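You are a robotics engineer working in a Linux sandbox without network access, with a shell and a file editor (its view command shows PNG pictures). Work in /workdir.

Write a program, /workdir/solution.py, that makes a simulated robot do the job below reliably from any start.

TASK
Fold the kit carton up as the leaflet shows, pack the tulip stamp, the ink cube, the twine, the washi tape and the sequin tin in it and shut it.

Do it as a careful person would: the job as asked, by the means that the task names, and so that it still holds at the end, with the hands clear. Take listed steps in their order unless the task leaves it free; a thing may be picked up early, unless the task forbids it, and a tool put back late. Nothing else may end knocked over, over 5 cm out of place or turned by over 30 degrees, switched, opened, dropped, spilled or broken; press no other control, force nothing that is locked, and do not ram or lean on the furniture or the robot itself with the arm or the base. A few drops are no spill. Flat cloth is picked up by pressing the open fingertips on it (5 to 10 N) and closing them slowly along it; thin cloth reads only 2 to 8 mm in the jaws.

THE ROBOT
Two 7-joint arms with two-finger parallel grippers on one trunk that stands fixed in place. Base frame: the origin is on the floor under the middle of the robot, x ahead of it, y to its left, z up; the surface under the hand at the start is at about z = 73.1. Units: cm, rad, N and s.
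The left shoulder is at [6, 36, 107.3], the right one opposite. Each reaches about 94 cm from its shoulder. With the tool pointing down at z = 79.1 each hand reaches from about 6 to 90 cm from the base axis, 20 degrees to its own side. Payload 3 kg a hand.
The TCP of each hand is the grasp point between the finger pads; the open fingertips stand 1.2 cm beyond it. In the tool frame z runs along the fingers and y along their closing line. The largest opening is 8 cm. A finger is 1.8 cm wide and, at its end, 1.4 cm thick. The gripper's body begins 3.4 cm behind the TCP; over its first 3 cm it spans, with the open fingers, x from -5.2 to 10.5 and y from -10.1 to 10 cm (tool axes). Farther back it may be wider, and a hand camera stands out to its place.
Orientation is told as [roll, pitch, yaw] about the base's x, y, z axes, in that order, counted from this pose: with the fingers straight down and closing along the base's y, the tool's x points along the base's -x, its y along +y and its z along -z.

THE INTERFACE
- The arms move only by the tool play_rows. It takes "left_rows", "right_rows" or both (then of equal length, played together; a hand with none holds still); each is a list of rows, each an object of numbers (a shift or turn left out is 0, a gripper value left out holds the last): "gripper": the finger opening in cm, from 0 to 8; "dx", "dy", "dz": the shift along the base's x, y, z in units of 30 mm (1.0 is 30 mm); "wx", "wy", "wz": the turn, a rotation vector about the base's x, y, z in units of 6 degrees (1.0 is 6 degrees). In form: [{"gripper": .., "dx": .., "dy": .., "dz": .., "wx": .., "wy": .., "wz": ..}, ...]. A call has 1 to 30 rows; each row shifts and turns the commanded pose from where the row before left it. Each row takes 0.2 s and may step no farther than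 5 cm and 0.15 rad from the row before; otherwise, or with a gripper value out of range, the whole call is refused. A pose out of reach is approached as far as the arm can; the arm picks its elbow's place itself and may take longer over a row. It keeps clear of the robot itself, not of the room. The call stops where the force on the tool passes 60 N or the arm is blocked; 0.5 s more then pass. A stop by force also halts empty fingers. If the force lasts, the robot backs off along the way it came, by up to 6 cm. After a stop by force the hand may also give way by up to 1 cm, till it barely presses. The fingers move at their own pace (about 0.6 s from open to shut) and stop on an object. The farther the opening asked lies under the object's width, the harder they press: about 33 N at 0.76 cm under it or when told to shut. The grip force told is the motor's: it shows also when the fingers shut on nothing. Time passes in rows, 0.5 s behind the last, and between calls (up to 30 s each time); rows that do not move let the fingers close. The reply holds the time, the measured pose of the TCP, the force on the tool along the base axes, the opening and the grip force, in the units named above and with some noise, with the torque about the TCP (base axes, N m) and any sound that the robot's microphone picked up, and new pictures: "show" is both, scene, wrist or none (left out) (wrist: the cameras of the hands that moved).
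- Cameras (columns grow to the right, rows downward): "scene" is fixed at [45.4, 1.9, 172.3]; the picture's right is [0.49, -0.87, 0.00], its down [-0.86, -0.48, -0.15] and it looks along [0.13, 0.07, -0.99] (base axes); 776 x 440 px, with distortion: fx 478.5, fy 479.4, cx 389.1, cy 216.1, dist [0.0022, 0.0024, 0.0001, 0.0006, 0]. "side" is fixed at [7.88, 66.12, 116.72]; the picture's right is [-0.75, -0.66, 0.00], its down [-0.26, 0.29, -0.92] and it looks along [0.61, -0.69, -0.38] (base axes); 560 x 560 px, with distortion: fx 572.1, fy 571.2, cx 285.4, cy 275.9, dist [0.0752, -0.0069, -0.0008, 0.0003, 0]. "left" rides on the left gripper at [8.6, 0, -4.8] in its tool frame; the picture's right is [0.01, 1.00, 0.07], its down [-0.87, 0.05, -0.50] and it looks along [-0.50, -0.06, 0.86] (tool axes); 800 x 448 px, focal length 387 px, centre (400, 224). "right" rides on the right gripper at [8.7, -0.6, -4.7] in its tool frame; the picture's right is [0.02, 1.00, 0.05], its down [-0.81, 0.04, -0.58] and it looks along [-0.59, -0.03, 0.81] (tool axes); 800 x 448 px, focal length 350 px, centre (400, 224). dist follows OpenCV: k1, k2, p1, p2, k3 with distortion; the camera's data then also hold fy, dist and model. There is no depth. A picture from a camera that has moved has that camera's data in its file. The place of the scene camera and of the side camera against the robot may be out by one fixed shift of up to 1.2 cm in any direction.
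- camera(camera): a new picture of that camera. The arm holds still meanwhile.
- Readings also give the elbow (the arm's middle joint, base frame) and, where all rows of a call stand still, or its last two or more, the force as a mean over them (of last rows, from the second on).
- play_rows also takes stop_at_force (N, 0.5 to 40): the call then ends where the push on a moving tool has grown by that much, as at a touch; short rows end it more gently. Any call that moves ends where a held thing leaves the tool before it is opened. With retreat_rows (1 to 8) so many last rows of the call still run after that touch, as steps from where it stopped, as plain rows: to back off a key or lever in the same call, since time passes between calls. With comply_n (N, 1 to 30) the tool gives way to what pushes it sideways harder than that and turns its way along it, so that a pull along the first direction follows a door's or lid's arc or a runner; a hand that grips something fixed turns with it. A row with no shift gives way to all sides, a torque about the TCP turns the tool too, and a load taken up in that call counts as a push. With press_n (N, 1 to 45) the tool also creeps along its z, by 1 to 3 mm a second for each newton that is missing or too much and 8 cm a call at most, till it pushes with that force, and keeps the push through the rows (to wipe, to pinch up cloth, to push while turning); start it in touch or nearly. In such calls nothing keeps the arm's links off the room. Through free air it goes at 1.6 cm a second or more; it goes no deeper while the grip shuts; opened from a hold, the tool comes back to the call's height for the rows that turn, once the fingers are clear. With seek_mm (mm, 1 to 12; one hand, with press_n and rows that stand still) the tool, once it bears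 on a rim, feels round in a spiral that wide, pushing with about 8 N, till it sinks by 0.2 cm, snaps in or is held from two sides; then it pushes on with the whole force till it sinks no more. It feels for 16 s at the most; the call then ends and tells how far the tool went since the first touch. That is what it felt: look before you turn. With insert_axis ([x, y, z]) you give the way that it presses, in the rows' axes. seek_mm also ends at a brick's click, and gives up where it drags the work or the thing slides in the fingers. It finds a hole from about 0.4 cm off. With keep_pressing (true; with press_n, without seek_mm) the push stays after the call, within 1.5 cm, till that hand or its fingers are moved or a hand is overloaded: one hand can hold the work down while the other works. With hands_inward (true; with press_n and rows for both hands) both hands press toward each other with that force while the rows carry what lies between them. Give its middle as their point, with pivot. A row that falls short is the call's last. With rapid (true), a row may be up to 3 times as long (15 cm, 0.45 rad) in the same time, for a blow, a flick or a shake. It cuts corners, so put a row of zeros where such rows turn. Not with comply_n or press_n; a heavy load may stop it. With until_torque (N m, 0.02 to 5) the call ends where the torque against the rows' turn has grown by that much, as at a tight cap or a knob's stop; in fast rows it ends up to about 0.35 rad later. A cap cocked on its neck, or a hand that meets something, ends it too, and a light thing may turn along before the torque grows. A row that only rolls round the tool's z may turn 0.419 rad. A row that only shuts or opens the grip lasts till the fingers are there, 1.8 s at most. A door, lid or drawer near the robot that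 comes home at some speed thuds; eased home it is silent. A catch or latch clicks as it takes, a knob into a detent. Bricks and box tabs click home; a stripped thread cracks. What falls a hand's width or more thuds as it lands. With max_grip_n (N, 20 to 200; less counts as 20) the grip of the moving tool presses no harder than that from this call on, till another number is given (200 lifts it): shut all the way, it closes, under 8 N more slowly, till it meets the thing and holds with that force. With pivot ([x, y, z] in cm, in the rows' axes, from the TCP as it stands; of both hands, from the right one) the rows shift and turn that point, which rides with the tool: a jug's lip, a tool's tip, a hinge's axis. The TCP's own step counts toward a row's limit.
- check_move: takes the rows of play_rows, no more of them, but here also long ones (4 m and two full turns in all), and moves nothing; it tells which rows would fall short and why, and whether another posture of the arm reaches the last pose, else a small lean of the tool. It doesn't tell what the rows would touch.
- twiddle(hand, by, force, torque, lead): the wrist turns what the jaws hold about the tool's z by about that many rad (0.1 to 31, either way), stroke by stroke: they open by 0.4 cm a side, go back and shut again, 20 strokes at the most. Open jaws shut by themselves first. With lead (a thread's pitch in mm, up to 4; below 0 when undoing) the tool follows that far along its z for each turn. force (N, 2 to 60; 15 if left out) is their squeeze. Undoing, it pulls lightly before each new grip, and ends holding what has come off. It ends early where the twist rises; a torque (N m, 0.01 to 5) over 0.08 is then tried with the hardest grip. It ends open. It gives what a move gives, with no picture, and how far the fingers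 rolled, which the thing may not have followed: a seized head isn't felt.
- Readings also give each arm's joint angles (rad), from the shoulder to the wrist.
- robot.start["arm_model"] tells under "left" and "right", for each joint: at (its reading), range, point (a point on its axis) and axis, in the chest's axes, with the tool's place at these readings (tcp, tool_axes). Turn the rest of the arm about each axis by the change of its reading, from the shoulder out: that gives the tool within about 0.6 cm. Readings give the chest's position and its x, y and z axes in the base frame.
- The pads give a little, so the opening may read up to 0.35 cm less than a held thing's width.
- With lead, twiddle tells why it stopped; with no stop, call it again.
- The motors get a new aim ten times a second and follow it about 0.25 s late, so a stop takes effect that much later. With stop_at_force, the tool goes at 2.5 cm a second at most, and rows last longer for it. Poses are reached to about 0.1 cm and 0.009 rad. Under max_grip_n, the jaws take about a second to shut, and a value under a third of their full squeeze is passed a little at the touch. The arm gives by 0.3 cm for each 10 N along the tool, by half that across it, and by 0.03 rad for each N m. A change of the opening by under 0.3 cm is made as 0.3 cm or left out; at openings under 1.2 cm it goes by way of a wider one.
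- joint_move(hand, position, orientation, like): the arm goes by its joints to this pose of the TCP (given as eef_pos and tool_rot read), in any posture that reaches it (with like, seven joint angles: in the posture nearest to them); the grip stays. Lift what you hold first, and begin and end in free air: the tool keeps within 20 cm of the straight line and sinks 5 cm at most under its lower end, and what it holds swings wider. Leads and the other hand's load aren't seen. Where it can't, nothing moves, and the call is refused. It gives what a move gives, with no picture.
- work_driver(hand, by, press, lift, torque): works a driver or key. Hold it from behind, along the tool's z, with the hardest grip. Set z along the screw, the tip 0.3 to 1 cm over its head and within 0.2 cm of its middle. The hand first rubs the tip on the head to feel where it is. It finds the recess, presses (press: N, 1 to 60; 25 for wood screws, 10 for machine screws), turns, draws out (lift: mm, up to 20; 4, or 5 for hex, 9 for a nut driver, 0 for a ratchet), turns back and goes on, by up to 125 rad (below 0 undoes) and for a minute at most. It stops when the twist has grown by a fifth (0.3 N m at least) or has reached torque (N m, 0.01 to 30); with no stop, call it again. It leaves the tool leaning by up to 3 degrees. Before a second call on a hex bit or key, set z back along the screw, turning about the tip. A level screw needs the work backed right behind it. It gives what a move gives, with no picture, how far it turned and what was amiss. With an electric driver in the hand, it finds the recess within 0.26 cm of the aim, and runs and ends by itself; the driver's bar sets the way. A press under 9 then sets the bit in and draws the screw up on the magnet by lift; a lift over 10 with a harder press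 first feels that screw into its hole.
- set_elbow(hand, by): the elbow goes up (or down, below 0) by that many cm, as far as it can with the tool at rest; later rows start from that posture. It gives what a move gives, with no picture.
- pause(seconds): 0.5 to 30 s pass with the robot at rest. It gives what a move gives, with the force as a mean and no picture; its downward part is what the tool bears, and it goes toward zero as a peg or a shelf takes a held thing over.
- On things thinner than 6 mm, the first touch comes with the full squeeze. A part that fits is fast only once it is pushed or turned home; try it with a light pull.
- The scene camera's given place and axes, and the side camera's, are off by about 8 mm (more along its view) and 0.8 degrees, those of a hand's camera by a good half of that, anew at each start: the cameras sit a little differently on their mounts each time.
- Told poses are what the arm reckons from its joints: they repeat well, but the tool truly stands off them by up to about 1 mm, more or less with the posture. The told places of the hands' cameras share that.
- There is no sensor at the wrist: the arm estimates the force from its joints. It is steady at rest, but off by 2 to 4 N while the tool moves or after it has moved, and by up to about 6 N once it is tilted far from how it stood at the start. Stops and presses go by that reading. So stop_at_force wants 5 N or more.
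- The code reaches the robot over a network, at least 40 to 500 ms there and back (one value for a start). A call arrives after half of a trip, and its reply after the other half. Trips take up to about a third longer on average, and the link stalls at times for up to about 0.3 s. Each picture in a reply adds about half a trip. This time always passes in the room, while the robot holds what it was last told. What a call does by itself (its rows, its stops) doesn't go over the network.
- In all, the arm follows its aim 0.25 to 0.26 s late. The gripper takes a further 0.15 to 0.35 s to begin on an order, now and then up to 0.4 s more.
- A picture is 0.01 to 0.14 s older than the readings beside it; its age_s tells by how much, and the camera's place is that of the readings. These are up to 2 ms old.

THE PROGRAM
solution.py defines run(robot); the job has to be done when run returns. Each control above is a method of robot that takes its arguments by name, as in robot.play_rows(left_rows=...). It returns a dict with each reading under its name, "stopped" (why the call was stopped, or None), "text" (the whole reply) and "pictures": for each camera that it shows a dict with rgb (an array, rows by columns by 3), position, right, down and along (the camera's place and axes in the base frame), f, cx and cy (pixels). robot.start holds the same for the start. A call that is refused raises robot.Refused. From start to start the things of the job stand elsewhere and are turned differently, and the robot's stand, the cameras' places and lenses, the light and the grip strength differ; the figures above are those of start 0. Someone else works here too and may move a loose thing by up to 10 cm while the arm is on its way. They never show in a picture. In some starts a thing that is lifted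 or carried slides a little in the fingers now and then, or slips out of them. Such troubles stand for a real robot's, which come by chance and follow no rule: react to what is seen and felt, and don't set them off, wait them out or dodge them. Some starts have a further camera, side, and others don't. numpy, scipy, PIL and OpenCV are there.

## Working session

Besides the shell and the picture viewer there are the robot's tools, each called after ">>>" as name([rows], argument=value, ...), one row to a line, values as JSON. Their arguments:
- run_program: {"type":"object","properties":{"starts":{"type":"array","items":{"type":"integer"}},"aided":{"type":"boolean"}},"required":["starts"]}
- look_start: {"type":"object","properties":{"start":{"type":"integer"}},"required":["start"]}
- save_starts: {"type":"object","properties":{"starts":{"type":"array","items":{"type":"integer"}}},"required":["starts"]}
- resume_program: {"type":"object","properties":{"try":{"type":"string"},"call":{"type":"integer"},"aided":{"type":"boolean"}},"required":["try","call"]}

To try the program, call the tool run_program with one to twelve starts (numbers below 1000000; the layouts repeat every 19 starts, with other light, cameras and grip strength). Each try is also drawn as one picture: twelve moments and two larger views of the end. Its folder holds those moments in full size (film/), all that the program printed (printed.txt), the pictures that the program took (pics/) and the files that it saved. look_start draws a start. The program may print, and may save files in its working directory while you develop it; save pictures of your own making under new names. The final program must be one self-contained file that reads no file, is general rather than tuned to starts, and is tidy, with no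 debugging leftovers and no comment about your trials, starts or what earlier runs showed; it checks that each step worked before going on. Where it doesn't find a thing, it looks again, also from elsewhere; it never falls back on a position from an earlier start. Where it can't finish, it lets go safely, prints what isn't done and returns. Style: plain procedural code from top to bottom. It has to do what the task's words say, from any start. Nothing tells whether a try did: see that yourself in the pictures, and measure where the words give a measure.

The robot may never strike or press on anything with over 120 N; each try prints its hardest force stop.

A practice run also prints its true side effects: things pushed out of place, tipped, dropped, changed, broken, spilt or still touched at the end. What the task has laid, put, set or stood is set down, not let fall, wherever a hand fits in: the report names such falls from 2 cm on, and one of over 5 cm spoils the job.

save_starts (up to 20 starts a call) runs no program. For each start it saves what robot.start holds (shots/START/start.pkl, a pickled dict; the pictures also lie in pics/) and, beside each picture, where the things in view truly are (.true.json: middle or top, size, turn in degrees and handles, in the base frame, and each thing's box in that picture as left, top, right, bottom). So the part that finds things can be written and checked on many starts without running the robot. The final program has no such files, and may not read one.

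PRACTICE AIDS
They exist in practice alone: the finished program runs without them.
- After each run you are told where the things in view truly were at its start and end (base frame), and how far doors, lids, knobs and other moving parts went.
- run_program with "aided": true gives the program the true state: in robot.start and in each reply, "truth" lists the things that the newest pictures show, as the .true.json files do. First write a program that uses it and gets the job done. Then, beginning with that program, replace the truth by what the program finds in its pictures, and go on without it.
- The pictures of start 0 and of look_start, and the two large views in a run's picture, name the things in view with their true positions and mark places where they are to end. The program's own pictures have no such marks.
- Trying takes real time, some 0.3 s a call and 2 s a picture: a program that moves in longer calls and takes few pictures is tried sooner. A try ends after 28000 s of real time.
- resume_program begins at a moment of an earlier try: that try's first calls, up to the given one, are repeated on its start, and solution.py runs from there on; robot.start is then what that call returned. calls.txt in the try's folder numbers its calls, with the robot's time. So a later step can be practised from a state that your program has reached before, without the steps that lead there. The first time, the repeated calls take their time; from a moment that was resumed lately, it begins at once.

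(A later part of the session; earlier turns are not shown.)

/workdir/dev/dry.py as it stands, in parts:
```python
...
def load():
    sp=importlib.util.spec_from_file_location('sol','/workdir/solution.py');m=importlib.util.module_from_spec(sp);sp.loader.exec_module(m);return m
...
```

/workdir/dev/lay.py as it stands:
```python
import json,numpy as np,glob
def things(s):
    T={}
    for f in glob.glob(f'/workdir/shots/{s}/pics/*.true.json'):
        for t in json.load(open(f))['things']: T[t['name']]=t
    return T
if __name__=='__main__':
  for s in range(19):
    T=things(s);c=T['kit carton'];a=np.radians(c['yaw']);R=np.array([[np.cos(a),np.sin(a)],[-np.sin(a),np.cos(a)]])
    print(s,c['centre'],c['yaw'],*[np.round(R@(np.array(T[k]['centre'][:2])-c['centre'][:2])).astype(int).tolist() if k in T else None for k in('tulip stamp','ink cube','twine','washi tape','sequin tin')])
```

```bash
cd /workdir && cat dev/p5.py dev/p6.py
```

```text
# ---------------------------------------------------------------- folding

def corner(axes, way):
    """From the TCP to the lowest edge of the shut fingertips, on their side that faces against way."""
    low = min((axes @ vec(i * .85, j * 1.4, TIP) for i in (1, -1) for j in (1, -1)), key=lambda c: c[2] + c @ way)
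    return way * (low @ way) + Z * low[2]


def hold_down(hand, x, y, axes, depth=1.2):
    """Press the card on the table with open fingertips."""
    place = vec(x, y, CARD - corner(axes, X)[2])
    go(hand, (vec(x, y, 12), axes, 8), (place + Z, axes, 8))
    go(hand, (place - depth * Z, axes, 8), step=.3, hold=2)


def require(hand, least, *panels):
    """Check that these panels are folded at least so far."""
    look(hand, *panels)
    for name in panels:
        if job.state[name] < least:
            raise Trouble(f'the {name} stands at only {job.state[name]:.0f} degrees')


def break_crease(hand, name, crease, width, axes, first=24, second=45):
    """Push against a flat panel's edge and lift it by friction, twice, so that it stays a little up."""
    way = PANELS[name][2]
    axes = rot(2 * np.cross(Z, way)) @ axes

    def at(out, height):
        return vec(*crease, height) + out * way - corner(axes, way), axes, 0

    def load(push, force):
        go(hand, at(width + .3, .5), at(width + .2, .03), at(width - push, .03), step=.3)
        for _ in range(3):
            felt = job.reply[hand + '_contact_force'] @ frame()[1] @ way
            if felt > force:
                break
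            push += min(.6, (force + 3 - felt) / 14)
            go(hand, at(width - push, .03), step=.3)
        return push

    go(hand, at(width + 1, 11))
    look(hand, name)
    for _ in range(3):
        if job.state[name] > 11:
            return
        go(hand, at(width + 1, 1))
        push = load(.45, 8)
        go(hand, *[at(width * c - push, width * s) for c, s in map(cos_sin, np.linspace(3, first, 8))])
        go(hand, at(width + 1, 1.5), at(width + 1, .6), step=.5)
        push = load(max(.4, push - .3), 5)
        go(hand, *[at(width * c - push + .14 * s, width * s - .4) for c, s in map(cos_sin, np.linspace(7, second, 12))],
           step=.4)
        job.state[name] = .6 * (second - 15)
        go(hand, at(width + 1, width * cos_sin(second)[1]), at(width + 1, 11), step=1.2)
        look(hand, name)
    require(hand, 9, name)


def fold_over(hand, name, crease, width, axes, angle, tilt):
    """Push a panel over to this angle and keep it there; it springs back to three fifths of that."""
    way = PANELS[name][2]

    def at(out, height):
        tilted = axes @ rot(tilt * np.clip(1.5 * (width - out) / width, 0, 1) * Y)
        return vec(*crease, height) + out * way - corner(tilted, way), tilted, 0

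    def behind(angle):
        c, s = cos_sin(angle)
        if angle < 90:
            return at(width * c - .15 * s, max(.3, width * s - .9))
        return at((width - 1) * c - .15 * s, .15 + (width - 1) * s - .05 * c)

    go(hand, at(width + 1, 11))
    look(hand)
    go(hand, at(width + 1, 1.3))
    go(hand, at(width + 1, .3), *map(behind, np.linspace(17, 90, 14)), *map(behind, np.linspace(90, angle, 12)), step=.6)
    dwell()
    job.state[name] = .57 * angle
    go(hand, *map(behind, np.linspace(angle, 90, 6)), at(1.5, width), at(1.5, 11), step=1.2)


def raise_sides():
    sides = [s for s in ENDS if job.state[ENDS[s] + ' side'] < 70]
    park(left=.5, right=1.4)
    come('left', vec(0, 13, 14), tool(90, 35), 8)
    come('right', vec(-12, -15, 14), tool(90, -20), 0)
    look('right')
    hold_down('left', 0, 2, tool(90, 35))
    for s in sides:
        if job.state[ENDS[s] + ' side'] < 12:
            go('right', (vec(12 * s, -15, 14), tool(90, -20), 0))
            break_crease('right', ENDS[s] + ' side', (8.17 * s, -6.5), WALL, tool(90, -15))
            go('right', (vec(12 * s, -15, 14), tool(90, -20), 0))
    go('right', (vec(-12, -15, 14), tool(90, -20), 0))
    lift('left')
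    hold_down('left', -.7, 10.5, tool(0, 5))
    for s in sides:
        fold_over('right', ENDS[s] + ' side', (8.17 * s, -7), WALL, tool(90, -20), 163, -10)
        job.state.update({ENDS[s] + ' front ear': -25, ENDS[s] + ' back ear': -25})     # the floor levers them outward
    go('right', (vec(0, -14, 16), tool(90, -15), 8))
    lift('left')
    require('right', 70, 'near side', 'far side')


def fold_ear(hand, name, side, end):
    """Sweep an ear inward with one finger, then pinch it against its side wall."""
    def behind(angle, out=0, rise=0):
        c, s = cos_sin(angle)
        ear, face = vec(-side * s, end * c, 0), vec(side * c, end * s, 0)
        c, s = cos_sin(np.clip(angle, 5, 90))
        axes = tool(np.degrees(np.arctan2(-end * s, -side * c)), -10)
        tip = vec(8.17 * side, 8.32 * end, 1.5 + rise) + 3.9 * ear + (.15 + out) * face
        return tip - 4 * vec(-side * s, end * c, 0) - axes @ vec(-.85, 0, TIP), axes, 8

    go(hand, behind(5, 5, 9), behind(5, 5))
    go(hand, *map(behind, np.linspace(5, 133, 20)), step=.8)
    place, axes, _ = behind(133)
    inward = (7.53 * side - place[0]) * X
    go(hand, *[(place + f * inward, axes, 8 - 6.26 * f) for f in np.linspace(.1, 1, 10)], hold=4)
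    dwell()
    job.state[name] = 90
    go(hand, (place, axes, 3), *map(behind, (133, 120, 105, 90, 80)), behind(80, rise=9), step=1.5)


def fold_front_ears():
    come('left', vec(0, 18, 13), tool(0, 5), 8)
    come('right', vec(0, -14, 16), tool(90, -15), 8)
    look('right')
    hold_down('left', 0, 18, tool(0, 5))
    for s in (1, -1):
        if job.state[ENDS[s] + ' front ear'] < 60:
            look('right')
            fold_ear('right', ENDS[s] + ' front ear', s, -1)
    go('right', (vec(0, -16, 16), tool(90, -15), 8))
    lift('left')
    require('right', 60, 'near front ear', 'far front ear')


def fold_back_ears():
    come('right', vec(0, -14, 16), tool(90, -15), 8)
    come('left', vec(-8, 22, 14), tool(0, -10), 8)
    look('right')
    hold_down('right', 0, -12, tool(90, -20))
    for s in (-1, 1):
        if job.state[ENDS[s] + ' back ear'] < 60:
            look('left')
            fold_ear('left', ENDS[s] + ' back ear', s, 1)
    go('left', (vec(0, 20, 16), tool(-45, 0), 8))
    lift('right')
    require('left', 60, 'near back ear', 'far back ear')


def on_front(wall, top, reach):
    """A point on the outside of the inner wall, with the front wall and the wall top at these angles."""
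    point = vec(0, -8.68, CARD / 2)
    for angle, length in ((wall, WALL), (wall + min(top - 8, 92), .66), (wall + top, reach)):
        c, s = cos_sin(angle)
        point = point + length * vec(0, -c, s)
    return point - CARD / 2 * vec(0, s, c)


def raise_front():
    def tip_at(point, lean=2):
        axes = tool(0, 0, lean)
        return point - axes @ vec(0, 1.4, TIP), axes, 0

    def behind(wall, top=42):
        point = on_front(wall, top, 4.86) - 1.3 * Z if wall + top < 88 else on_front(wall, top, 3.56)
        return tip_at(point + .2 * Y, 2 + .35 * max(0, wall - 46))

    come('left', vec(0, 12, 13), tool(0, 5), 8)
    come('right', vec(0, -22, 14), tool(0, 5), 0)
    look('right')
    hold_down('left', -.2, 11.5, tool(0, 5))
    if job.state['front'] < 10:
        break_crease('right', 'top', (0, -13.9), 5.4, tool(0, 5), second=62)
    go('right', tip_at(vec(0, -20.2, 6)), tip_at(vec(0, -20.2, 2)))
    go('right', tip_at(vec(0, -20.2, .7)), *[behind(0, top) for top in (22, 28, 35)],
       *map(behind, np.linspace(3, 91, 22)), step=.7)
    dwell()
    job.state.update(front=54, top=20, inner=3)
    go('right', *[behind(*angles) for angles in np.linspace((90, 42), (45, 18), 8)], tip_at(vec(0, -17, 12)), step=1)
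    go('right', (vec(0, -18, 16), tool(0), 6))
    lift('left')
    require('right', 35, 'front')


def inner_finger_at(point, opening):
    """A waypoint with the jaws astride the front wall."""
    return point - opening / 2 * Y + TIP * Z, tool(0), opening


def roll_inner_wall():
    """Push the front wall upright and the inner wall over the ears, till both are between the jaws."""
    def pushing(first, last, count):
        return [inner_finger_at(on_front(wall, top, 4) - 1.4 * Y, 6) for wall, top in np.linspace(first, last, count)]

    if job.state['top'] + job.state['inner'] < 75:
        go('right', (vec(0, -21, 13), tool(0), 6))
        go('right', *pushing((42, 18), (90, 45), 14), *pushing((91, 50), (91, 93), 10),
           *pushing((91, 90), (91, 62), 6), *pushing((91, 62), (91, 90), 6), step=.7)
        go('right', *[inner_finger_at(on_front(91, *bend), 6) for bend in np.linspace((93, 2.7), (125, 3.4), 8)])
        go('right', *[inner_finger_at(on_front(90, 125, 3.4), opening) for opening in np.linspace(6, 4, 6)])
    else:
        go('right', inner_finger_at(vec(0, -5, 11), 8))
        go('right', inner_finger_at(vec(0, -5, 3), 8), *[inner_finger_at(vec(0, y - 8.9, 4.5), y) for y in np.linspace(8, 4, 9)],
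           inner_finger_at(on_front(90, 125, 3.4), 4), step=.6)
    job.state.update(top=50, inner=55)


def lock_front():
    """Squeeze the inner wall against the ears, draw it outward over the slots and press its tabs home with the palm."""
    come('left', vec(0, 19, 13), tool(0, 5), 8)
    come('right', vec(0, -18, 16), tool(0), 6)
    look('right')
    hold_down('left', -.4, 19, tool(0, 5))
    look('right')
    if not job.clicks:
        roll_inner_wall()
        points = [on_front(90, *bend) for bend in np.linspace((125, 3.4), (155, 4.4), 14)]
        go('right', *[inner_finger_at(point, point[1] + 9.13) for point in points], hold=2)
    for outward, depth in ((8.35, .1), (8.5, .5), (8.15, .5), (8.35, 1)):
        if job.clicks:
            break
        squeeze = np.linspace((job.aim['right'][2], 1.2), (.9, 1.6), 7)     # rising, as the tabs ride over the floor
        go('right', *[inner_finger_at(vec(0, opening - 8.87, z), opening) for opening, z in squeeze], hold=3)
        go('right', inner_finger_at(vec(0, -outward, 1.2), 1.25), hold=3)
        go('right', inner_finger_at(vec(0, -outward, -depth), 1.25), step=.2, hold=5)
        go('right', inner_finger_at(vec(0, -7.87, 1.2), 1.6), step=.3, hold=2)
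    if not job.clicks:
        raise Trouble('the tabs did not click')
    job.state.update({'front': 90, 'top': 82, 'inner': 98, 'near side': 90, 'far side': 90})
    free_tray()
    lift('left')
    require('right', 80, 'front')
    job.locked = ['near side', 'far side', 'near front ear', 'far front ear', 'front', 'top', 'inner']


def hold_tray():
    """Grip the front wall with the right hand, and draw the tray to where its lid lies between the arms."""
    goal = work_pose()
    come('right', vec(0, -8.35, 14), tool(0), 4)
    look('right', 'back')
    go('right', (vec(0, -8.35, 10), tool(0), 4), (vec(0, -8.35, 3.5), tool(0), 4))
    nudge('right', opening=0, hold=4, max_grip_n=25)
    if not .3 < job.reply['right_finger_gap'] < 1.6:
        raise Trouble('the front wall was not gripped')
    job.state.update(x=goal['x'], y=goal['y'] - 9, yaw=0)
    tip_tray(0)


def tip_tray(angle):
    go('right', (-8.83 * Y + rot(angle * X) @ vec(0, .48, 3.5), tool(0, 0, angle), 0), step=1, turn=2)


def free_tray():
    """Let go of the front wall and press on it with the palm, since a grip lets its tabs work up in their slots."""
    nudge('right', opening=5, hold=3, max_grip_n=200)
    go('right', (vec(0, -8.35, .7), tool(0), 5), step=.25)
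    dwell()
    lift('right', 16)


def on_lid(back, lid, along, inward=0):
    """A point so far along the lid and toward its inner side, with the back wall and the lid at these angles."""
    c, s = cos_sin(back + lid)
    return vec(0, 8.68, CARD / 2) + WALL * vec(0, *cos_sin(back)) + along * vec(0, c, s) + inward * vec(0, -s, c)


def behind_lid(back, lid, lean, along, away=0):
    """A waypoint with the open fingertips against the outside of the lid."""
    axes, face = tool(90, lean), vec(0, *cos_sin(back + lid + 90))
    return on_lid(back, lid, along, -CARD / 2 - away - .85 * abs(axes[:, 0] @ face)) - TIP * axes[:, 2], axes, 8


def raise_back():
    """Tip the tray so that the lid leaves the table, slip the fingers under it and push the back wall up."""
    lean, along = (62, 14) if job.state['flap'] > 30 else (55, 18.5)
    place, axes, _ = behind_lid(11, 0, lean, along)
    hold_tray()
    come('left', vec(0, 39, 18), tool(90, 20), 8)
    go('left', (vec(0, 39, place[2]), axes, 8))
    tip_tray(14)
    go('left', (place, axes, 8), step=2)
    tip_tray(0)
    go('left', *[behind_lid(*angles, lean, along) for angles in np.linspace((11, 0), (90, 13), 20)])
    dwell()
    job.state['back'] = 35
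    go('left', *[behind_lid(*angles, lean, along) for angles in np.linspace((90, 13), (18, 0), 16)],
       behind_lid(18, 0, lean, 25))
    free_tray()
    require('right', 18, 'back')


def lay_lid_back():
    """Press the lid on the table, where its wings and flap can be creased."""
    axes = tool(90, 20)
    way = [(on_lid(back, 0, 14, CARD / 2) - corner(axes, Y), axes, 8) for back in (*range(50, 4, -4), 4, 3, 2, 1, 0)]
    come('left', vec(0, 24, 23), axes, 8)
    go('left', *way)
    job.state['back'] = 3
    lift('left')


def fold_wings():
    wings = [s for s in ENDS if job.state[ENDS[s] + ' wing'] < 80]
    if job.state['back'] > 15:
        hold_tray()
        lay_lid_back()
        free_tray()
    park(left=.3, right=1)
    come('left', vec(0, 38, 16), tool(0, 5), 0)
    come('right', vec(0, 12, 16), tool(90, -18), 8)
    look('right')
    hold_down('right', 0, 16.3, tool(90, -18), 1.5)
    if job.state['flap'] < 12:
        break_crease('left', 'flap', (0, 30.06), FLAP, tool(0, 5), 27, 50)
    for s in wings[::-1]:
        if job.state[ENDS[s] + ' wing'] < 12:
            go('left', (vec(12 * s, 36, 14), tool(90, 20), 0))
            break_crease('left', ENDS[s] + ' wing', (7.72 * s, 26.3), 4.18, tool(90, 20), 27, 50)
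            go('left', (vec(12 * s, 36, 14), tool(90, 20), 0))
    lift('right', 6)
    hold_down('right', 0, 13.6, tool(90, -18))
    for s in wings:
        go('left', (vec(12 * s, 36, 14), tool(90, 20), 0))
        fold_over('left', ENDS[s] + ' wing', (7.72 * s, 25.5), 4.18, tool(90, 18), 166, 3)
        go('left', (vec(9 * s, 36, 14), tool(90, 20), 0))
    go('left', (vec(0, 36, 18), tool(90, 25), 8))
    lift('right', 16)
    require('left', 80, 'near wing', 'far wing')


def fold_flap():
    come('left', vec(0, 38, 14), tool(0), 0)
    if job.state['flap'] < 10:
        come('right', vec(0, 12, 16), tool(90, -18), 8)
        hold_down('right', 0, 16.3, tool(90, -18), 1.5)
        break_crease('left', 'flap', (0, 30.06), FLAP, tool(0, 5), 27, 50)
        lift('right', 16)
    hold_tray()
    fold_over('left', 'flap', (0, 30.06), FLAP, tool(0, 5), 95, 0)
    go('left', (vec(0, 36, 16), tool(0), 8))
    free_tray()
    look('left', 'back')
    require('left', 35, 'flap')


def shut():
    """The left hand swings the lid over; the right one steers the flap behind the front wall and presses it home."""
    def fingertip_at(point, roll=11, opening=4.4):
        axes = tool(0, 0, roll)
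        return point - axes @ vec(0, -opening / 2, TIP), axes, opening

    def on_flap(lid, flap):
        c, s = cos_sin(flap)
        return fingertip_at(on_lid(90, lid, LID + 2.2 * c, 2.2 * s) + CARD / 2 * vec(0, *cos_sin(lid + flap)))

    def backing(y, z):
        return vec(0, y, z) - tool(90, 55) @ vec(.85, 0, TIP), tool(90, 55), 8

    axes = tool(90, -35)
    edge = vec(0, -9.2, WALL) - TIP * axes[:, 2]
    come('right', vec(0, -10, 18), tool(90, -18), 8)
    look('right', 'lid', 'back')
    low = np.clip(job.state['back'] - 4, 12, 18)
    come('left', vec(0, 44, 22), tool(90, 20), 8)
    go('left', behind_lid(low, 0, 62, 28))
    go('right', (edge + 3 * Z, axes, 8), (edge + .8 * Z, axes, 8))
    go('right', (edge - .6 * Z, axes, 8), step=.3)
    go('left', behind_lid(low, 0, 62, 14))
    go('left', *[behind_lid(*angles, 60, 14) for angles in np.linspace((low, 0), (90, 10), 20)])
    go('left', *[behind_lid(90, lid, 60, np.interp(lid, (30, 46), (14, 6))) for lid in (10, 15, 20, 25, *range(30, 47, 2))])
    nudge('right', 1.6 * Z, step=.8, hold=0)
    go('right', (vec(0, -15.5, 7.3), tool(90, -27), 8), step=.8)
    go('left', *[behind_lid(90, lid, 68, 6) for lid in np.linspace(46, 66, 6)])
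    job.state.update(back=90, lid=63)
    place, axes, opening = on_flap(72, 60)
    go('right', (vec(0, -18, 16), tool(60, -20), opening), (place + vec(0, -4, 6), axes, opening),
       (place + 4 * Z, axes, opening))
    go('right', on_flap(72, 60), step=.7)
    go('left', behind_lid(90, 66, 68, 6, 2), backing(12, 9), backing(12, 4.4), backing(8.85, 4.4), step=1)
    for first, last in (((72, 60), (72, 85)), ((72, 85), (72, 106)), ((72, 106), (79, 103))):
        go('right', *[on_flap(*angles) for angles in np.linspace(first, last, 6)])
    nudge('right', opening=8, hold=2)
    job.state.update(lid=90, flap=90)
    go('right', fingertip_at(vec(0, -11.5, 6.5), 8, 8), fingertip_at(vec(0, -11.5, 4.5), 8, 8), step=.5)
    dwell(4)
    stuck = measured('right')[0][2] > job.aim['right'][0][2] + .5
    lift('right', 18)
    go('left', backing(12, 4.4), backing(16, 12), step=1.5)
    park(left=0)
    look('right', 'lid')
    if stuck or job.state['back'] + job.state['lid'] < 173:
        raise Trouble('the lid did not go home')
    park(right=0)


# ---------------------------------------------------------------- the job

FOLDS = [raise_sides, fold_front_ears, fold_back_ears, raise_front, lock_front, raise_back, fold_wings, fold_flap, raise_back]


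def let_go():
    """Put back what is held, free both hands and lift them clear."""
    dwell(2)
    held, job.held = job.held, None
    if held:
        hand, thing = held.origin[0], job.things[held.name]
        thing.at, thing.doubt = measured(hand)[0][:2], 15
        if job.reply[hand + '_finger_gap'] > 1.4:
            job.held = held
            set_down(*held.origin)
    for hand in HANDS:
        if job.aim[hand][2] < 8:
            nudge(hand, opening=job.reply[hand + '_finger_gap'] + 1, hold=3, max_grip_n=200)
    for hand in HANDS:
        lift(hand, 18)


def attempt(step, tries=5):
    """Do a step, and again if it goes wrong. Tells whether it worked."""
    for _ in range(tries):
        try:
            park()
            if step in FOLDS:
                make_room()
            step()
            return True
        except (Trouble, job.robot.Refused) as trouble:
            print(f'{step.__name__}: {trouble}')
            debug_trouble(trouble)  #D
        try:
            let_go()
        except (Trouble, job.robot.Refused) as trouble:
            print(f'letting go: {trouble}')
    return False


def run(robot):
    job.robot, job.reply = robot, robot.start
    job.clicks, job.held, job.things, job.locked, job.packed = 0, None, {}, [], []
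    job.state = {'x': 0, 'y': 0, 'yaw': 0, 'z': 73, **dict.fromkeys(PANELS, 0),
                 **{(camera, i): 0 for camera in ('scene', *HANDS) for i in range(6)}}
    job.room = np.full(PLAN.shape[:2], 99, np.float32)
    job.aim, job.mounts, job.shoulders = {}, {}, {}
    for hand in HANDS:
        (place, axes), camera = measured(hand), robot.start['pictures'][hand]
        job.aim[hand] = place, axes, 8
        job.mounts[hand] = (camera['position'] - place) @ axes, camera['along'] @ axes
        job.shoulders[hand] = vec(*robot.start['chest position']) + robot.start['arm_model'][hand]['point'][0]
    steps = [survey, lay_out, *FOLDS, pack, shut]
    steps = debug_steps(steps)  #D
    for i, step in enumerate(steps):
        if not attempt(step):
            print('Not done:', ', '.join(left.__name__ for left in steps[i:]))
            return
    print('The carton is folded, packed and shut.')
```

```bash
cd /workdir && cat dev/p2.py dev/dbg.py dev/rv.py; cat sm.sh lg.sh x.sh dev/ed.py; ls runs | tail -20
```

```text
# ---------------------------------------------------------------- seeing the table and the things

def bare_table(picture, around):
    """The cells where a picture shows the smooth surface that most of the cells in around belong to."""
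    colours = from_above(picture, PLAN, 0)
    shown = colours[..., 1] > 0
    around = around & shown
    if around.sum() < 600:
        return around & False
    tones = cv2.medianBlur(np.log(colours + 15).astype(np.float32), 3)
    tint = np.dstack([np.diff(tones), tones[..., 1]])
    bluer = around & (tint[..., 1] >= np.median(tint[around, 1]))
    off = abs(tint - np.median(tint[bluer], 0))
    smooth = cv2.morphologyEx(tones, cv2.MORPH_GRADIENT, disc(1)).max(-1) < .17
    _, patches = cv2.connectedComponents(cv2.erode(np.uint8(smooth & shown & (off < (.25, .2, 1)).all(-1)), disc(1)))
    sure = np.bincount(patches[around & (off < (.08, .06, .3)).all(-1) & (patches > 0)], minlength=patches.max() + 1)
    return cv2.dilate(np.uint8(sure[patches] > 60), disc(2)) > 0


def map_table(pictures):
    """Find the table's front left corner, the bare places on and beside it, and the room to anything large."""
    carton = cv2.dilate(footprint(job.state), disc(2)) > 0
    around = cv2.dilate(footprint(job.state), disc(12 / COARSE)) > carton
    bare = np.any([bare_table(picture, around) for picture in pictures], 0)
    if bare.sum() < 500:
        raise Trouble('the table was not seen')
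    fits = []
    for yaw in np.arange(-25, 25, .5):
        inward = PLAN[bare] @ rot(yaw * Z)[:2, :2] * (1, -1)
        corner = np.percentile(inward, .2, axis=0)
        fits.append(((inward < corner + 1.5).sum(), yaw, tuple(corner)))
    _, yaw, corner = max(fits)
    axes = rot(yaw * Z)[:2, :2] * (1, -1)
    inward = PLAN @ axes - corner
    beside = (abs(inward - (15, -13)) < (13, 10)).all(-1) & ~carton
    bare |= np.any([bare_table(picture, beside) for picture in pictures], 0) & (inward[..., 1] < -1)
    job.bare = (bare | carton & (inward[..., 1] > 0)) & (inward[..., 0] > 0)
    covered = np.uint8(~bare & ~carton & (inward[..., 0] > 0))
    large = cv2.dilate(cv2.erode(covered, disc(3.5 / COARSE)), disc(5.5 / COARSE)) & covered
    job.room = (cv2.distanceTransform(1 - large, cv2.DIST_L2, 5) - cv2.distanceTransform(large, cv2.DIST_L2, 5)) * COARSE
    job.table = SimpleNamespace(corner=axes @ corner, axes=axes, yaw=yaw)


def edge_field(image, faint):
    """Strength and doubled direction of the edges in an image; steps well over faint all count alike."""
    down, right = np.gradient(cv2.GaussianBlur(image, (0, 0), .7).reshape(*image.shape[:2], -1), axis=(0, 1))
    field = np.dstack([(right ** 2 - down ** 2).sum(-1), (2 * right * down).sum(-1)])
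    return field / (np.linalg.norm(field, axis=-1, keepdims=True) + faint ** 2)


def top_face(size, yaw):
    """The edge field of a disc (one length) or of a rectangle (two lengths), summing to one."""
    points = grid((-3.3, -3.3), (3.4, 3.4), FINE) @ rot(yaw * Z)[:2, :2]
    beyond = np.linalg.norm(points, axis=-1) - size / 2 if len(size) == 1 else (abs(points) - size / 2).max(-1)
    field = edge_field(np.clip(.5 - beyond / FINE, 0, 1), 9)
    return (field / np.linalg.norm(field, axis=-1).sum()).astype(np.float32)


def expectation(name, points):
    """How far a thing's shape alone counts at these points: near where it last was, it may lie face down."""
    if name not in job.things:
        return 0
    away = {key: np.linalg.norm(points - thing.at, axis=-1) / thing.doubt for key, thing in job.things.items()}
    free = np.all([away[key] > 1 for key, thing in job.things.items() if key != name and thing.doubt < 3], 0)
    return (.88 - .3 * away[name] ** 2) * (away[name] < 1) * free


def spot_things(picture, low, high):
    """The things that a picture shows between two corners: each by the outline of its top and by its colours."""
    points = grid(low, high, FINE)
    colours = from_above(picture, points, THING_HEIGHT)
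    tones = np.log(colours + 15)
    red, green, blue = np.moveaxis(tones, -1, 0)
    field = edge_field(tones, .05)

    def mean(values, radius):
        patch = disc(radius / FINE)
        return cv2.filter2D(values.astype(np.float32), -1, patch / patch.sum())

    scarlet = (red - green > .55) & (red - blue > .5)
    leafy = (green - red > .08) & (green - blue > .25)
    purple = (np.minimum(red, blue) - green > .1) & (red + blue - 2 * green > .55) & (red - blue < .4)
    lettered = mean(np.linalg.norm(edge_field(tones, .1), axis=-1), 1.1)
    pale = np.clip((mean(green, 1.4) - cv2.erode(mean(green, .2), disc(2.7 / FINE))) / .3, 0, 1)
    cues = {'washi tape': mean(purple, 2.2) / .25,
            'ink cube': np.minimum(mean(scarlet, 2) / .08, mean(abs(red - blue) < .4, 1.4) / .4),
            'tulip stamp': np.minimum(mean(scarlet, 1.6) / .04, 4 * mean(red - blue > .3, 1.5) - 2),
            'twine': np.minimum(mean(leafy, 3) / .02 + .8, pale) * (lettered < .1),
            'sequin tin': pale * (lettered >= .1) * (mean(scarlet, 2) < .02)}
    allowed = (sample(job.room, cells(points)) > 0) & (mean(colours[..., 1] == 0, 2) < .01)
    found = {}
    for name, (size, symmetry) in THINGS.items():
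        likely = np.clip(cues[name], expectation(name, points), 1) * allowed
        for scale in (.9, .95, 1, 1.05, 1.1):
            for yaw in np.arange(0, symmetry, 7.5):
                face = top_face(vec(*size) * scale, yaw)
                score = likely * sum(cv2.filter2D(field[..., i], -1, face[..., i]) for i in (0, 1))
                best = np.unravel_index(score.argmax(), score.shape)
                if score[best] > (found[name].score if name in found else .45):
                    found[name] = SimpleNamespace(at=points[best], yaw=yaw, size=vec(*size) * scale,
                                                  score=score[best], doubt=2)
        if name in found and found[name].score > .7:
            allowed &= np.linalg.norm(points - found[name].at, axis=-1) > 2.5
    return found


# ---- development only
import pickle, json, sys, base64, zlib
AB={'left side':'near side','right side':'far side','left front ear':'near front ear','right front ear':'far front ear','left back ear':'near back ear','right back ear':'far back ear','front wall':'front','wall top':'top','inner wall':'inner','back wall':'back','lid':'lid','left lid wing':'near wing','right lid wing':'far wing','lid flap':'flap'}
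SH=lambda k:''.join(w[0] for w in k.split()) if ' ' in k else k[:3]
D=SimpleNamespace(truth={},now={},n0=0,troubles=0,last={})
CFG=dict(stop=None,troubles=2,resume=None)
class Halt(BaseException): pass
def log(*a):
    with open('log.txt','a') as f: print(*a,file=f)
def N(): return job.robot._n+D.n0
def take(r):
    D.now={t['name']:t for t in r.get('truth') or []};D.truth.update(D.now)
_note,_snap,_run=note,snap,run
def r1(v,n=1): return ','.join(f'{x:.{n}f}' for x in v)
def note(reply):
    _note(reply);take(reply);f=sys._getframe(1);who=[]
    while f and f.f_code.co_name not in('attempt','wrapped','run'):
        if f.f_code.co_name not in('move','go','nudge'): who.append(f'{f.f_code.co_name}:{f.f_lineno}')
        f=f.f_back
    o,A=frame();s=f"  n{N()} t{reply['time']:.0f} {'<'.join(who[:2])}"
    for h in HANDS: s+=f" {h[0].upper()}[{r1((measured(h)[0]-o)@A,2)}] F[{r1(reply[h+'_contact_force']@A,0)}] g{reply[h+'_finger_gap']}"
    c=D.now.get('kit carton')
    if c: s+=f" C[{r1((c['centre']-o)@A)}] y{wrap(c['yaw']-job.state['yaw']):.0f} t{c['tilt']}"
    for k,v in AB.items():
        t=D.now.get('kit carton '+k)
        if t and abs(t['now']-D.last.get(k,0))>1.5: s+=f" {SH(v)}={t['now']:.0f}";D.last[k]=t['now']
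    for k in THINGS:
        t=D.now.get(k)
        if t and np.linalg.norm(vec(*t['centre'])-D.last.setdefault(k,t['centre']))>.3: s+=f" {k[:4]}[{r1(t['centre']-job.state['z']*Z)}]t{t['tilt']}";D.last[k]=t['centre']
    if 'lock_front' in s and all('kit carton '+k in D.now for k in('front wall','wall top','inner wall')):
        a=np.cumsum([D.now['kit carton '+k]['now'] for k in('front wall','wall top','inner wall')]);s+=f" tab[{r1(vec(-8.68,.15)+sum(l*vec(*cos_sin(b))*(-1,1) for l,b in zip((5.1,.66,5.16),a)),2)}]"
    if reply['stopped']: s+=' STOP:'+reply['stopped'][11:100]
    s+=' '.join(re.findall('heard:.*',reply['text']))
    log(s)
    with open('replies.jsonl','a') as f: print(json.dumps({'n':N(),'who':who,**{k:v for k,v in reply.items() if k not in('pictures','truth')}},default=str),file=f)
def snap(camera):
    r=job.robot.camera(camera=camera);take(r);return {**r['pictures'][camera],'name':camera,'truth':D.now}
def debug_look(seen,pictures):
    s=f'look n{N()} {sys._getframe(2).f_code.co_name} seen{seen:.0f}';T={k:v for p in pictures for k,v in p['truth'].items()};c=T.get('kit carton');o,A=frame()
    if c: s+=f" err[{r1(((o-c['centre'])@A)[:2],2)}] y{wrap(job.state['yaw']-c['yaw']):.1f}"
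    for k,v in AB.items():
        t=T.get('kit carton '+k,{}).get('now')
        if t is not None and abs(t-job.state[v])>(10 if v in('top','inner') else 7): s+=f" !{SH(v)}={job.state[v]:.0f}/{t:.0f}"
        elif abs(job.state[v]-D.last.get(v+'_',0))>5: s+=f" {SH(v)}={job.state[v]:.0f}";D.last[v+'_']=job.state[v]
    log(s)
    with open('looks.jsonl','a') as f: print(json.dumps({'n':N(),'who':sys._getframe(2).f_code.co_name,'truth':T,'state':[[k,float(v)] for k,v in job.state.items()]}),file=f)
def debug_found(name,hand,axes,found):
    log(f'found n{N()}',name,hand,f'yaw{heading(hand,axes):.0f} lean{np.degrees(np.arccos(min(1,-axes[2,2]))):.0f}',*[f"{k[:4]}:{t.score:.2f}"+(f"/{np.linalg.norm(t.at-D.truth[k]['centre'][:2]):.2f}" if k in D.truth else f'@{r1(t.at)}') for k,t in found.items()])
def debug_trouble(t):
    log(f'TROUBLE n{N()}',str(t)[:150]);D.troubles+=1
    if D.troubles>=CFG['troubles']: raise Halt
def debug_steps(steps):
    take(job.robot.start);first=0
    if CFG['resume']:
        first,D.n0,saved=pickle.loads(zlib.decompress(base64.b64decode(CFG['resume'])));vars(job).update(saved);D.n0-=job.robot._n
        for t in job.things.values(): t.doubt=getattr(t,'doubt',2)
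        for h in HANDS:
            if np.linalg.norm(measured(h)[0]-job.aim[h][0])>2.6: job.aim[h]=(*measured(h),job.reply[h+'_finger_gap'])
    def wrap_step(i,step):
        def wrapped():
            saved={k:v for k,v in vars(job).items() if k not in('robot','reply','pictures')}
            open(f'job{i:02}_{N()}.b64','wb').write(base64.b64encode(zlib.compress(pickle.dumps((i,N(),saved)))))
            log(f"STEP {i} {step.__name__} n{N()} t{job.reply['time']:.0f} at",r1([job.state[k] for k in('x','y','yaw','z')],2))
            if CFG['stop'] in(i,step.__name__): raise Halt
            step()
        wrapped.__name__=step.__name__
        if step in FOLDS: FOLDS.append(wrapped)
        return wrapped
    return [wrap_step(i,s) for i,s in enumerate(steps)][first:]
def run(robot):
    if CFG['resume']:
        for h in HANDS: robot.start['pictures'].setdefault(h,{'position':Z,'along':Z})
        robot.start.setdefault('arm_model',{h:{'point':[Z]} for h in HANDS})
    try: _run(robot);log('END',N(),job.reply['time'])
    except Halt: pass
# view a run's looks: rv.py RUN n n ... -> v/o.png
import sys,glob,os
sys.path.insert(0,'/workdir');from mont import mont
exec(open('/workdir/solution.py').read())
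def pic(f):
    p=json.load(open(f[:-4]+'.json'));p={k:np.array(v) if isinstance(v,list) else v for k,v in p.items()};p['rgb']=cv2.imread(f)[...,::-1].copy();p['name']=f[:-4].split('_')[-1];return p
def cams(d):
    C=[int(l.split()[0]) for l in open(d+'/calls.txt') if l.split()[-1]=='camera'];F=sorted((f for f in glob.glob(d+'/pics/*.png') if '/000_' not in f),key=lambda f:int(os.path.basename(f).split('_')[0]))
    return dict(zip(C[::-1],F[::-1]))
def looks(d):
    F=cams(d);L={}
    for l in open(d+'/looks.jsonl'):
        l=json.loads(l);l['state']={tuple(k) if isinstance(k,list) else k:v for k,v in l['state']};l['files']=[F[k] for k in sorted(F) if k<l['n']][-2:];L[l['n']]=l
    return L
def overlay(p,state,crop=True):
    job.state=state
    if 'edges' not in p: mark_card(p)
    k=3 if p['name']=='scene' else 1;im=cv2.resize(p['rgb'][...,::-1],None,fx=k,fy=k,interpolation=cv2.INTER_CUBIC);px=project(p,carton_rims(state),state)
    face,index,found,normals,w=match(p,state,.2)
    for q,ww in zip(px[face,index],w): cv2.circle(im,tuple(np.round((q+.5)*k*8).astype(int).tolist()),12,(0,255,0) if ww>0 else (0,0,255),-1,cv2.LINE_AA,3)
    if k>1: c=np.clip((px[0].mean(0)*k).astype(int)-(400,224),0,None);im=im[c[1]:c[1]+448,c[0]:c[0]+800]
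    return im
if __name__=='__main__':
    L=looks(sys.argv[1]);mont([overlay(pic(f),L[int(n)]['state']) for n in sys.argv[2:] for f in L[int(n)]['files']],'/workdir/v/o.png',2,700)
#!/bin/bash
# summary of a batch
for d in runs/$1*; do echo "== $d $(grep -c 'look.*break_crease' $d/log.txt) bite-looks; $(tail -1 $d/log.txt | cut -c1-30)"; grep -E "TROUBLE|heard: *[^c ]|STOP" $d/log.txt | grep -v "changed by as much" | sed -E 's/ L\[.*(STOP|heard)/ \1/' | cut -c1-170; python3 - $d <<'F'
import sys,re
for l in open(sys.argv[1]+'/log.txt'):
    m=re.search(r'^look.*err\[(.*?),(.*?)\] y(\S+)',l)
    if m and (max(abs(float(m[1])),abs(float(m[2])))>.33 or abs(float(m[3]))>1.2) or l.startswith('look') and any(abs(int(a)-int(b))>15 for a,b in re.findall(r'!\w+=(-?\d+)/(-?\d+)',l)): print(l.strip()[:150])
F
done
#!/bin/bash
# lg.sh RUN from to [L|R]: per-call lines, one hand only
awk -v a=$2 -v b=$3 '{for(i=1;i<=4;i++) if($i~/^n[0-9]+$/){n=substr($i,2)+0;break}} n>=a&&n<=b' runs/$1*/log.txt | grep -v "<park\|park:" | sed -E 's/ t[0-9]+ / /; s/<[a-z_]+:[0-9]+//; s/ y-?0 t0//' | case "$4" in L) sed -E 's/ R\[[^]]*\] F\[[^]]*\] g[0-9.-]+//';; R) sed -E 's/ L\[[^]]*\] F\[[^]]*\] g[0-9.-]+//';; *) cat;; esac | cut -c1-190
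#!/bin/bash
# x.sh experiment.py jobfile : runs x() with the job's saved state
./b.sh "" $2; cat $1 >> solution.py; cat >> solution.py <<'F'
_ds=debug_steps
def debug_steps(steps):
    _ds(steps);job.aim={h:(*measured(h),job.reply[h+'_finger_gap'] if job.reply[h+'_grasp_force']<5 else 0) for h in HANDS};x();raise Halt
F
python3 -m py_compile solution.py
def sub(f,a,b):
    f=f'/workdir/dev/{f}.py';s=open(f).read();assert s.count(a)==1,(s.count(a),a);open(f,'w').write(s.replace(a,b))
def fn(f,name,text):
    f=f'/workdir/dev/{f}.py';s=open(f).read();a=s.index(f'\ndef {name}(')+1;b=s.find('\n\n\n',a);b=len(s)-1 if b<0 else b;open(f,'w').write(s[:a]+text.strip('\n')+s[b:])
052_start51
053_start54
053_start58
053_start59
053_start60
053_start68
054_start60
055_start60
056_start60
057_start60
058_start54
058_start58
058_start59
058_start68
059_start54
059_start68
059_start76
059_start80
059_start81
059_start82
```

```bash
cd /workdir && ./lg.sh 059_start81 622 680 | cut -c1-220
```

```text
look n622 pack seen247 err[0.12,-0.03] y0.5
  n623 travel:518 L[-11.68,62.88,33.86] F[-1,2,1] g8.0 R[5.38,-1.17,25.95] F[1,1,2] g8.0 C[-0.1,0.0,0.2] y-1 t0
found n624 all right yaw0 lean0 wash:0.96/0.12 ink :0.82/0.14 tuli:0.94/0.11 twin:0.83/0.04 sequ:0.95/0.09
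STEP 12 shut n625 at 52.22,-10.73,0.52,72.17
  n626 travel:518 L[-11.65,62.86,33.84] F[-0,2,-0] g8.0 R[0.02,-10.15,17.97] F[2,0,0] g8.0 C[-0.1,0.0,0.2] y-1 t0
look n628 shut seen264 err[-0.03,0.01] y0.3
  n629 travel:518 L[0.03,44.02,22.02] F[-2,1,-2] g8.0 R[0.22,-10.19,17.97] F[1,-0,-1] g8.0 C[0.0,-0.0,0.2]
  n630 shut:1287 L[0.01,41.45,10.02] F[0,2,0] g8.0 R[0.22,-10.19,17.97] F[1,-0,-1] g8.0 C[0.0,-0.0,0.2]
  n631 shut:1288 L[0.00,41.46,10.03] F[-0,1,1] g8.0 R[0.01,-9.99,6.82] F[1,-0,0] g8.0 C[0.0,-0.0,0.2]
  n632 shut:1289 L[0.00,41.45,10.03] F[-0,2,2] g8.0 R[0.05,-9.97,5.39] F[2,0,-0] g8.0 C[0.0,0.4,0.2] ink [52.4,-10.0,1.4]t0 tuli[48.0,-10.2,1.4]t0 sequ[52.3,-5.3,1.3]t0
  n633 shut:1290 L[-0.07,28.09,5.62] F[-1,3,0] g8.0 R[0.05,-10.00,5.41] F[3,0,-0] g8.0 C[0.1,0.4,0.2]
  n634 shut:1291 L[-0.00,7.72,19.68] F[-1,4,1] g8.0 R[0.05,-10.01,5.41] F[3,-0,-1] g8.0 C[0.1,0.3,0.2] lid=10
  n635 shut:1292 L[-0.02,5.67,10.28] F[0,3,2] g8.0 R[0.05,-10.00,5.41] F[3,0,-1] g8.0 C[0.1,0.3,0.2] bac=90 lid=48 wash[52.4,-14.9,1.4]t0
  n636 shut:1293 L[-0.03,5.62,10.29] F[0,2,1] g8.0 R[0.01,-10.01,7.07] F[2,0,-2] g8.0 C[0.1,-1.4,0.2] lid=35 wash[52.4,-16.7,1.4]t0 ink [52.4,-11.9,1.4]t0 tuli[48.1,-12.0,1.4]t0 twin[56.9,-1
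  n637 shut:1294 L[-0.00,5.62,10.27] F[0,2,-0] g8.0 R[-0.02,-15.59,7.29] F[2,1,-1] g8.0 C[0.1,-8.4,0.2] bac=57 lid=24 wash[52.4,-23.8,1.4]t0 ink [52.5,-18.8,1.4]t0 tuli[48.1,-18.9,1.4]t0 twi
  n638 shut:1295 L[-0.01,4.52,8.82] F[-1,4,-1] g8.0 R[-0.01,-15.58,7.30] F[2,1,-1] g8.0 C[0.1,-9.4,0.2] wash[52.4,-24.8,1.4]t0 ink [52.5,-19.8,1.4]t0 tuli[48.1,-19.9,1.4]t0 twin[57.0,-20.0,1
  n639 shut:1298 L[0.00,4.55,8.82] F[-2,3,-2] g8.0 R[0.07,-6.64,14.53] F[1,-1,-1] g4.4 C[0.1,-9.7,0.2] bac=54 ink [52.5,-20.1,1.4]t0 tuli[48.1,-20.2,1.4]t0 twin[57.0,-20.3,1.4]t0 sequ[52.4,-
  n640 shut:1300 L[-0.01,4.54,8.82] F[-2,3,-1] g8.0 R[0.04,-6.69,10.48] F[1,-0,0] g4.4 C[0.1,-9.8,0.2] wash[52.4,-25.1,1.4]t0
  n641 shut:1301 L[-0.02,10.19,4.44] F[-0,3,-0] g8.0 R[0.03,-6.69,10.49] F[1,-0,0] g4.4 C[0.1,-9.8,0.2] bac=45 lid=20
  n642 shut:1303 L[-0.02,10.21,4.43] F[-1,3,-1] g8.0 R[0.03,-5.97,9.87] F[2,-1,0] g4.4 C[0.1,-9.8,0.2]
  n643 shut:1303 L[-0.02,10.22,4.43] F[-0,3,-1] g8.0 R[0.06,-5.18,9.63] F[1,-2,0] g4.4 C[0.1,-9.8,0.2]
  n644 shut:1303 L[-0.02,10.22,4.43] F[-1,3,-1] g8.0 R[0.05,-5.52,7.73] F[-0,-0,0] g4.4 C[0.1,-9.8,0.2]
  n645 shut:1304 L[-0.02,10.21,4.43] F[-0,3,-1] g8.0 R[0.04,-5.51,7.74] F[-1,-0,0] g8.0 C[0.1,-9.8,0.2]
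  n646 shut:1306 L[-0.02,10.22,4.43] F[-0,3,-1] g8.0 R[0.04,-7.78,6.22] F[1,1,0] g8.0 C[0.1,-9.8,0.2]
  n647 dwell:419 L[-0.02,10.21,4.43] F[-0,3,-0] g8.0 R[0.05,-7.77,6.23] F[1,1,0] g8.0 C[0.1,-9.8,0.2]
  n648 lift:490 L[-0.02,10.21,4.43] F[-0,3,-0] g8.0 R[0.00,-7.86,17.97] F[0,-0,-2] g8.0 C[0.1,-9.8,0.2]
  n649 shut:1310 L[-0.02,17.40,12.04] F[-1,3,0] g8.0 R[0.01,-7.84,17.95] F[0,-0,-2] g8.0 C[0.1,-9.8,0.2]
  n650 lift:490 L[-0.03,17.38,22.03] F[-2,3,-2] g8.0 R[0.01,-7.84,17.95] F[1,-0,-1] g8.0 C[0.1,-9.8,0.2]
look n654 shut seen109 err[0.02,10.67] y0.5 bac=92 !lid=87/20 !fla=90/58
  n655 lift:490 L[-11.63,61.90,33.89] F[-0,3,0] g8.0 R[-0.05,-8.62,21.97] F[1,0,-2] g8.0 C[-0.0,-10.7,0.2]
END 657 1775.1
```

```bash
cd /workdir && python3 - <<'F'
import glob,json
H={}
for f in glob.glob('shots/*/pics/*scene.true.json')+glob.glob('shots/*/*scene.true.json'):
    d=json.load(open(f))
    d=d if isinstance(d,list) else d.get('things',d)
    for t in d:
        if t['name'] in('washi tape','twine','ink cube','tulip stamp','sequin tin'): H.setdefault(t['name'],[]).append(t['size'][2])
for k,v in H.items(): print(k,len(v),min(v),max(v))
F
grep -E "^STEP|TROUBLE|^look|^found" runs/059_start68/log.txt | cut -c1-170; ls runs/059_start68; cat dev/dry.py
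```

```text
tulip stamp 40 2.0 2.0
ink cube 40 1.8 2.0
twine 40 1.9 2.2
washi tape 40 1.7 1.9
sequin tin 40 1.7 1.9
STEP 0 survey n3 t8 at 0.00,0.00,0.00,73.00
look n34 survey seen133 err[-0.12,-0.04] y-0.2
look n39 survey seen129 err[-0.09,-0.02] y-0.3
STEP 1 lay_out n41 t114 at 61.91,-15.29,337.74,73.15
found n44 tulip stamp left yaw-90 lean0 tuli:0.85/0.16
found n63 ink cube left yaw-202 lean33 ink :0.91/0.05
TROUBLE n68 stopped in row 10 (left hand): the held thing left the tool; the commanded pose is now the measured one
STEP 1 lay_out n74 t207 at 61.91,-15.29,337.74,73.15
found n75 ['ink cube'] left yaw0 lean0
found n84 ink cube left yaw-38 lean18 ink :0.69/0.28
found n101 twine right yaw15 lean0 twin:0.93/0.22
found n118 sequin tin right yaw15 lean0 wash:0.84/0.25 sequ:0.94/0.10
found n135 washi tape right yaw30 lean20 wash:0.90/0.10
TROUBLE n151 the hands cannot get at the blank
STEP 1 lay_out n152 t426 at 61.91,-15.29,337.74,73.15
TROUBLE n153 the hands cannot get at the blank
STEP 1 lay_out n154 t430 at 61.91,-15.29,337.74,73.15
TROUBLE n155 the hands cannot get at the blank
calls.txt
film
film.png
job00_3.b64
job01_152.b64
job01_154.b64
job01_41.b64
job01_74.b64
log.txt
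looks.jsonl
pics
printed.txt
replies.jsonl
solution.py
import sys,os,pickle,json,glob,importlib.util,base64,zlib,itertools
sys.path[:0]=['/workdir/dev','/workdir']
from kin import *
from lay import things
def load():
    sp=importlib.util.spec_from_file_location('sol','/workdir/solution.py');m=importlib.util.module_from_spec(sp);sp.loader.exec_module(m);return m
class Fake:
    class Refused(Exception): pass
    def __init__(s,m,lay):
        s.m=m;s.start=pickle.load(open(f'/workdir/shots/{lay}/start.pkl','rb'));s._n=1;s.t=0;s.bad={};s.by={};m.fake=s
        T={}
        for k in(lay,lay+19,lay+38):
            if os.path.exists(f'/workdir/shots/{k}'): T.update(things(k))
        s.T=T;s.rack=[(k,np.array(t['centre']),m.rot(t['yaw']*m.Z),np.array(t['size'])/2) for k,t in T.items() if k.startswith('model') or 'rack' in k]
        s.q={h:np.array(s.start[h+'_joint angles']) for h in M};s.g={h:8 for h in M};s.c={h:(np.array(s.start[h+'_eef_pos']),fk(h,s.q[h])[1]) for h in M}
    def flag(s,kind,v,lim,what):
        s.by[s.step,kind]=min(s.by.get((s.step,kind),99),v)
        if v<lim and v<s.bad.get((s.who,kind),(99,))[0]: s.step=s.step;s.bad[s.who,kind]=(round(float(v),2),what)
    def check(s,hands):
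        m=s.m;sh={h:shapes(h,s.q[h],s.g[h]) for h in M};z=m.job.state['z']
        d=dist(sh['left'],sh['right']);s.flag('arms',d[0],1.8,d[1:])
        rims=m.carton_rims(m.job.state)[0];up=rims[:,2]>z+.4;names=np.repeat(list(m.PANELS),[r.shape[1] for r in m.RIMS.values()])
        for h in hands:
            X,r,N=cloud(sh[h]);zz=X[:,2]-r-z+np.array([9*(n in('tip','fing')) for n in N]);s.flag('low',zz.min(),.25,h[0]+N[zz.argmin()])
            for b in s.rack: d=bsd(b,X)-r;s.flag('rack',d.min(),1.5,h[0]+N[d.argmin()]+' '+b[0])
            for k,t in m.job.things.items():
                if k!=getattr(m.job.held,'name',0) and np.linalg.norm(t.at-s.c[h][0][:2])>1:
                    d=np.maximum(np.linalg.norm(X[:,:2]-t.at,axis=1)-2.4,X[:,2]-z-2.2)-r;s.flag('thing',d.min(),.3,h[0]+N[d.argmin()]+' '+k)
            if up.any():
                for b in sh[h][1]:
                    if b[0] in('tip','fing') and s.who.split(':')[0] not in('travel','hold_down','set_down','raise_sides','fold_wings','fold_front_ears','fold_back_ears','fold_flap'): continue
                    d=bsd(b,rims[up]);s.flag('card',d.min(),.3,h[0]+b[0]+' '+names[up][d.argmin()]+' @'+m.r1(m.local(*s.c[h],0)[0]))
            mm=np.minimum(s.q[h]-M[h]['range'][:,0],M[h]['range'][:,1]-s.q[h]);s.flag('lim',mm.min(),.05,h[0]+str(mm.argmin()+1))
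    def reply(s,stop=None):
        s._n+=1;r={'stopped':stop,'time':s.t,'pictures':s.start['pictures'],'text':'heard: click'}
        for h in M:
            p,R=s.c[h];r.update({h+'_eef_pos':p.tolist(),h+'_tool_rot':Rot.from_matrix(R@R0).as_euler('xyz').tolist(),h+'_contact_force':[0,0,0],h+'_finger_gap':s.g[h] or (.8 if getattr(s,'who','')[:7] in('release','hold_tr') else 4.2),h+'_joint angles':s.q[h].tolist()})
        return r
    def play_rows(s,left_rows=None,right_rows=None,**k):
        f=sys._getframe(1);who=[]
        while f and f.f_code.co_name not in('attempt','wrapped','run'):
            if f.f_code.co_name not in('move','go','nudge','load'): who.append(f'{f.f_code.co_name}:{f.f_lineno}')
            f=f.f_back
        s.who='<'.join(who[:2]);s.step=who[-1].split(':')[0];n=len(left_rows or right_rows);assert n<=30
        for i in range(n):
            hands=[]
            for h,rows in(('left',left_rows),('right',right_rows)):
                if not rows: continue
                hands+=[h];w=rows[i];d=3*np.array([w[a] for a in('dx','dy','dz')]);o=6*np.array([w[a] for a in('wx','wy','wz')]);assert np.linalg.norm(d)<=5 and np.linalg.norm(o)<=8.59
                s.c[h]=(s.c[h][0]+d,Rot.from_rotvec(o,degrees=True).as_matrix()@s.c[h][1]);s.g[h]=w.get('gripper',s.g[h])
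                s.q[h],e=ik(h,s.q[h],*s.c[h]);s.flag('IK',-e*100,-.3,h)
            if (i%4==3 or i==n-1) if 'stop_at_force' not in k else i==5: s.check(hands)
        s.t+=n*.2+.7
        if 'stop_at_force' in k: h=hands[0];s.c[h]=(s.c[h][0]+[0,0,.7],s.c[h][1]);return s.reply('touch')
        return s.reply()
    def joint_move(s,hand,position,orientation,like):
        s.c[hand]=(np.array(position,float),R0);s.q[hand],e=ik(hand,like,*s.c[hand],n=200);return s.reply()
    def camera(s,camera): return s.reply()
    def pause(s,seconds): return s.reply()
def dry(f,stop=None,pre=None):
    m=load();pre and pre(m);lay=int(f.split('start')[1].split('/')[0])%19;r=Fake(m,lay)
    J=pickle.loads(zlib.decompress(base64.b64decode(open(f).read())));J[2].pop('aim',0);J[2].pop('postures',0)
    m.CFG.update(resume=base64.b64encode(zlib.compress(pickle.dumps(J))),stop=stop,troubles=1);m.look=lambda *a:None;m.log=lambda *a:print(*a) if 'TROUBLE' in a[0] else None;m.note=m._note;m.print=lambda *a:0
    m.spot_things=lambda *a:{k:m.SimpleNamespace(**{**vars(t),'at':t.at.copy(),'score':.9}) for k,t in m.job.things.items()}
    picks=[];pa=m.put_aside
    def put(h,ax,taken):
        n=m.job.held.name;a=m.job.things[n].at;pa(h,ax,taken);picks.append(f"{h[0]}:{n[:3]}({m.r1(a,0)})>({m.r1(m.job.things[n].at,0)})")
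    m.put_aside=put
    os.makedirs('/tmp/fk',exist_ok=True);os.chdir('/tmp/fk');m.run(r);w=m.work_pose()
    return lay,f"work {w['x']:.0f},{w['y']:.0f} t{r.t:.0f} "+' '.join(picks),r.bad
if __name__=='__main__':
    from multiprocessing import Pool
    R=Pool(2).starmap(dry,[(os.path.abspath(f),sys.argv[1]) for f in sys.argv[2:]]);A={}
    for lay,t,bad in R:
        print(lay,t)
        for k,v in bad.items(): A.setdefault(k,[]).append((v,lay))
    for k,v in A.items(): print(*k,*min(v)[0],[l for _,l in sorted(v)] if len(v)<len(R) else 'all')
```

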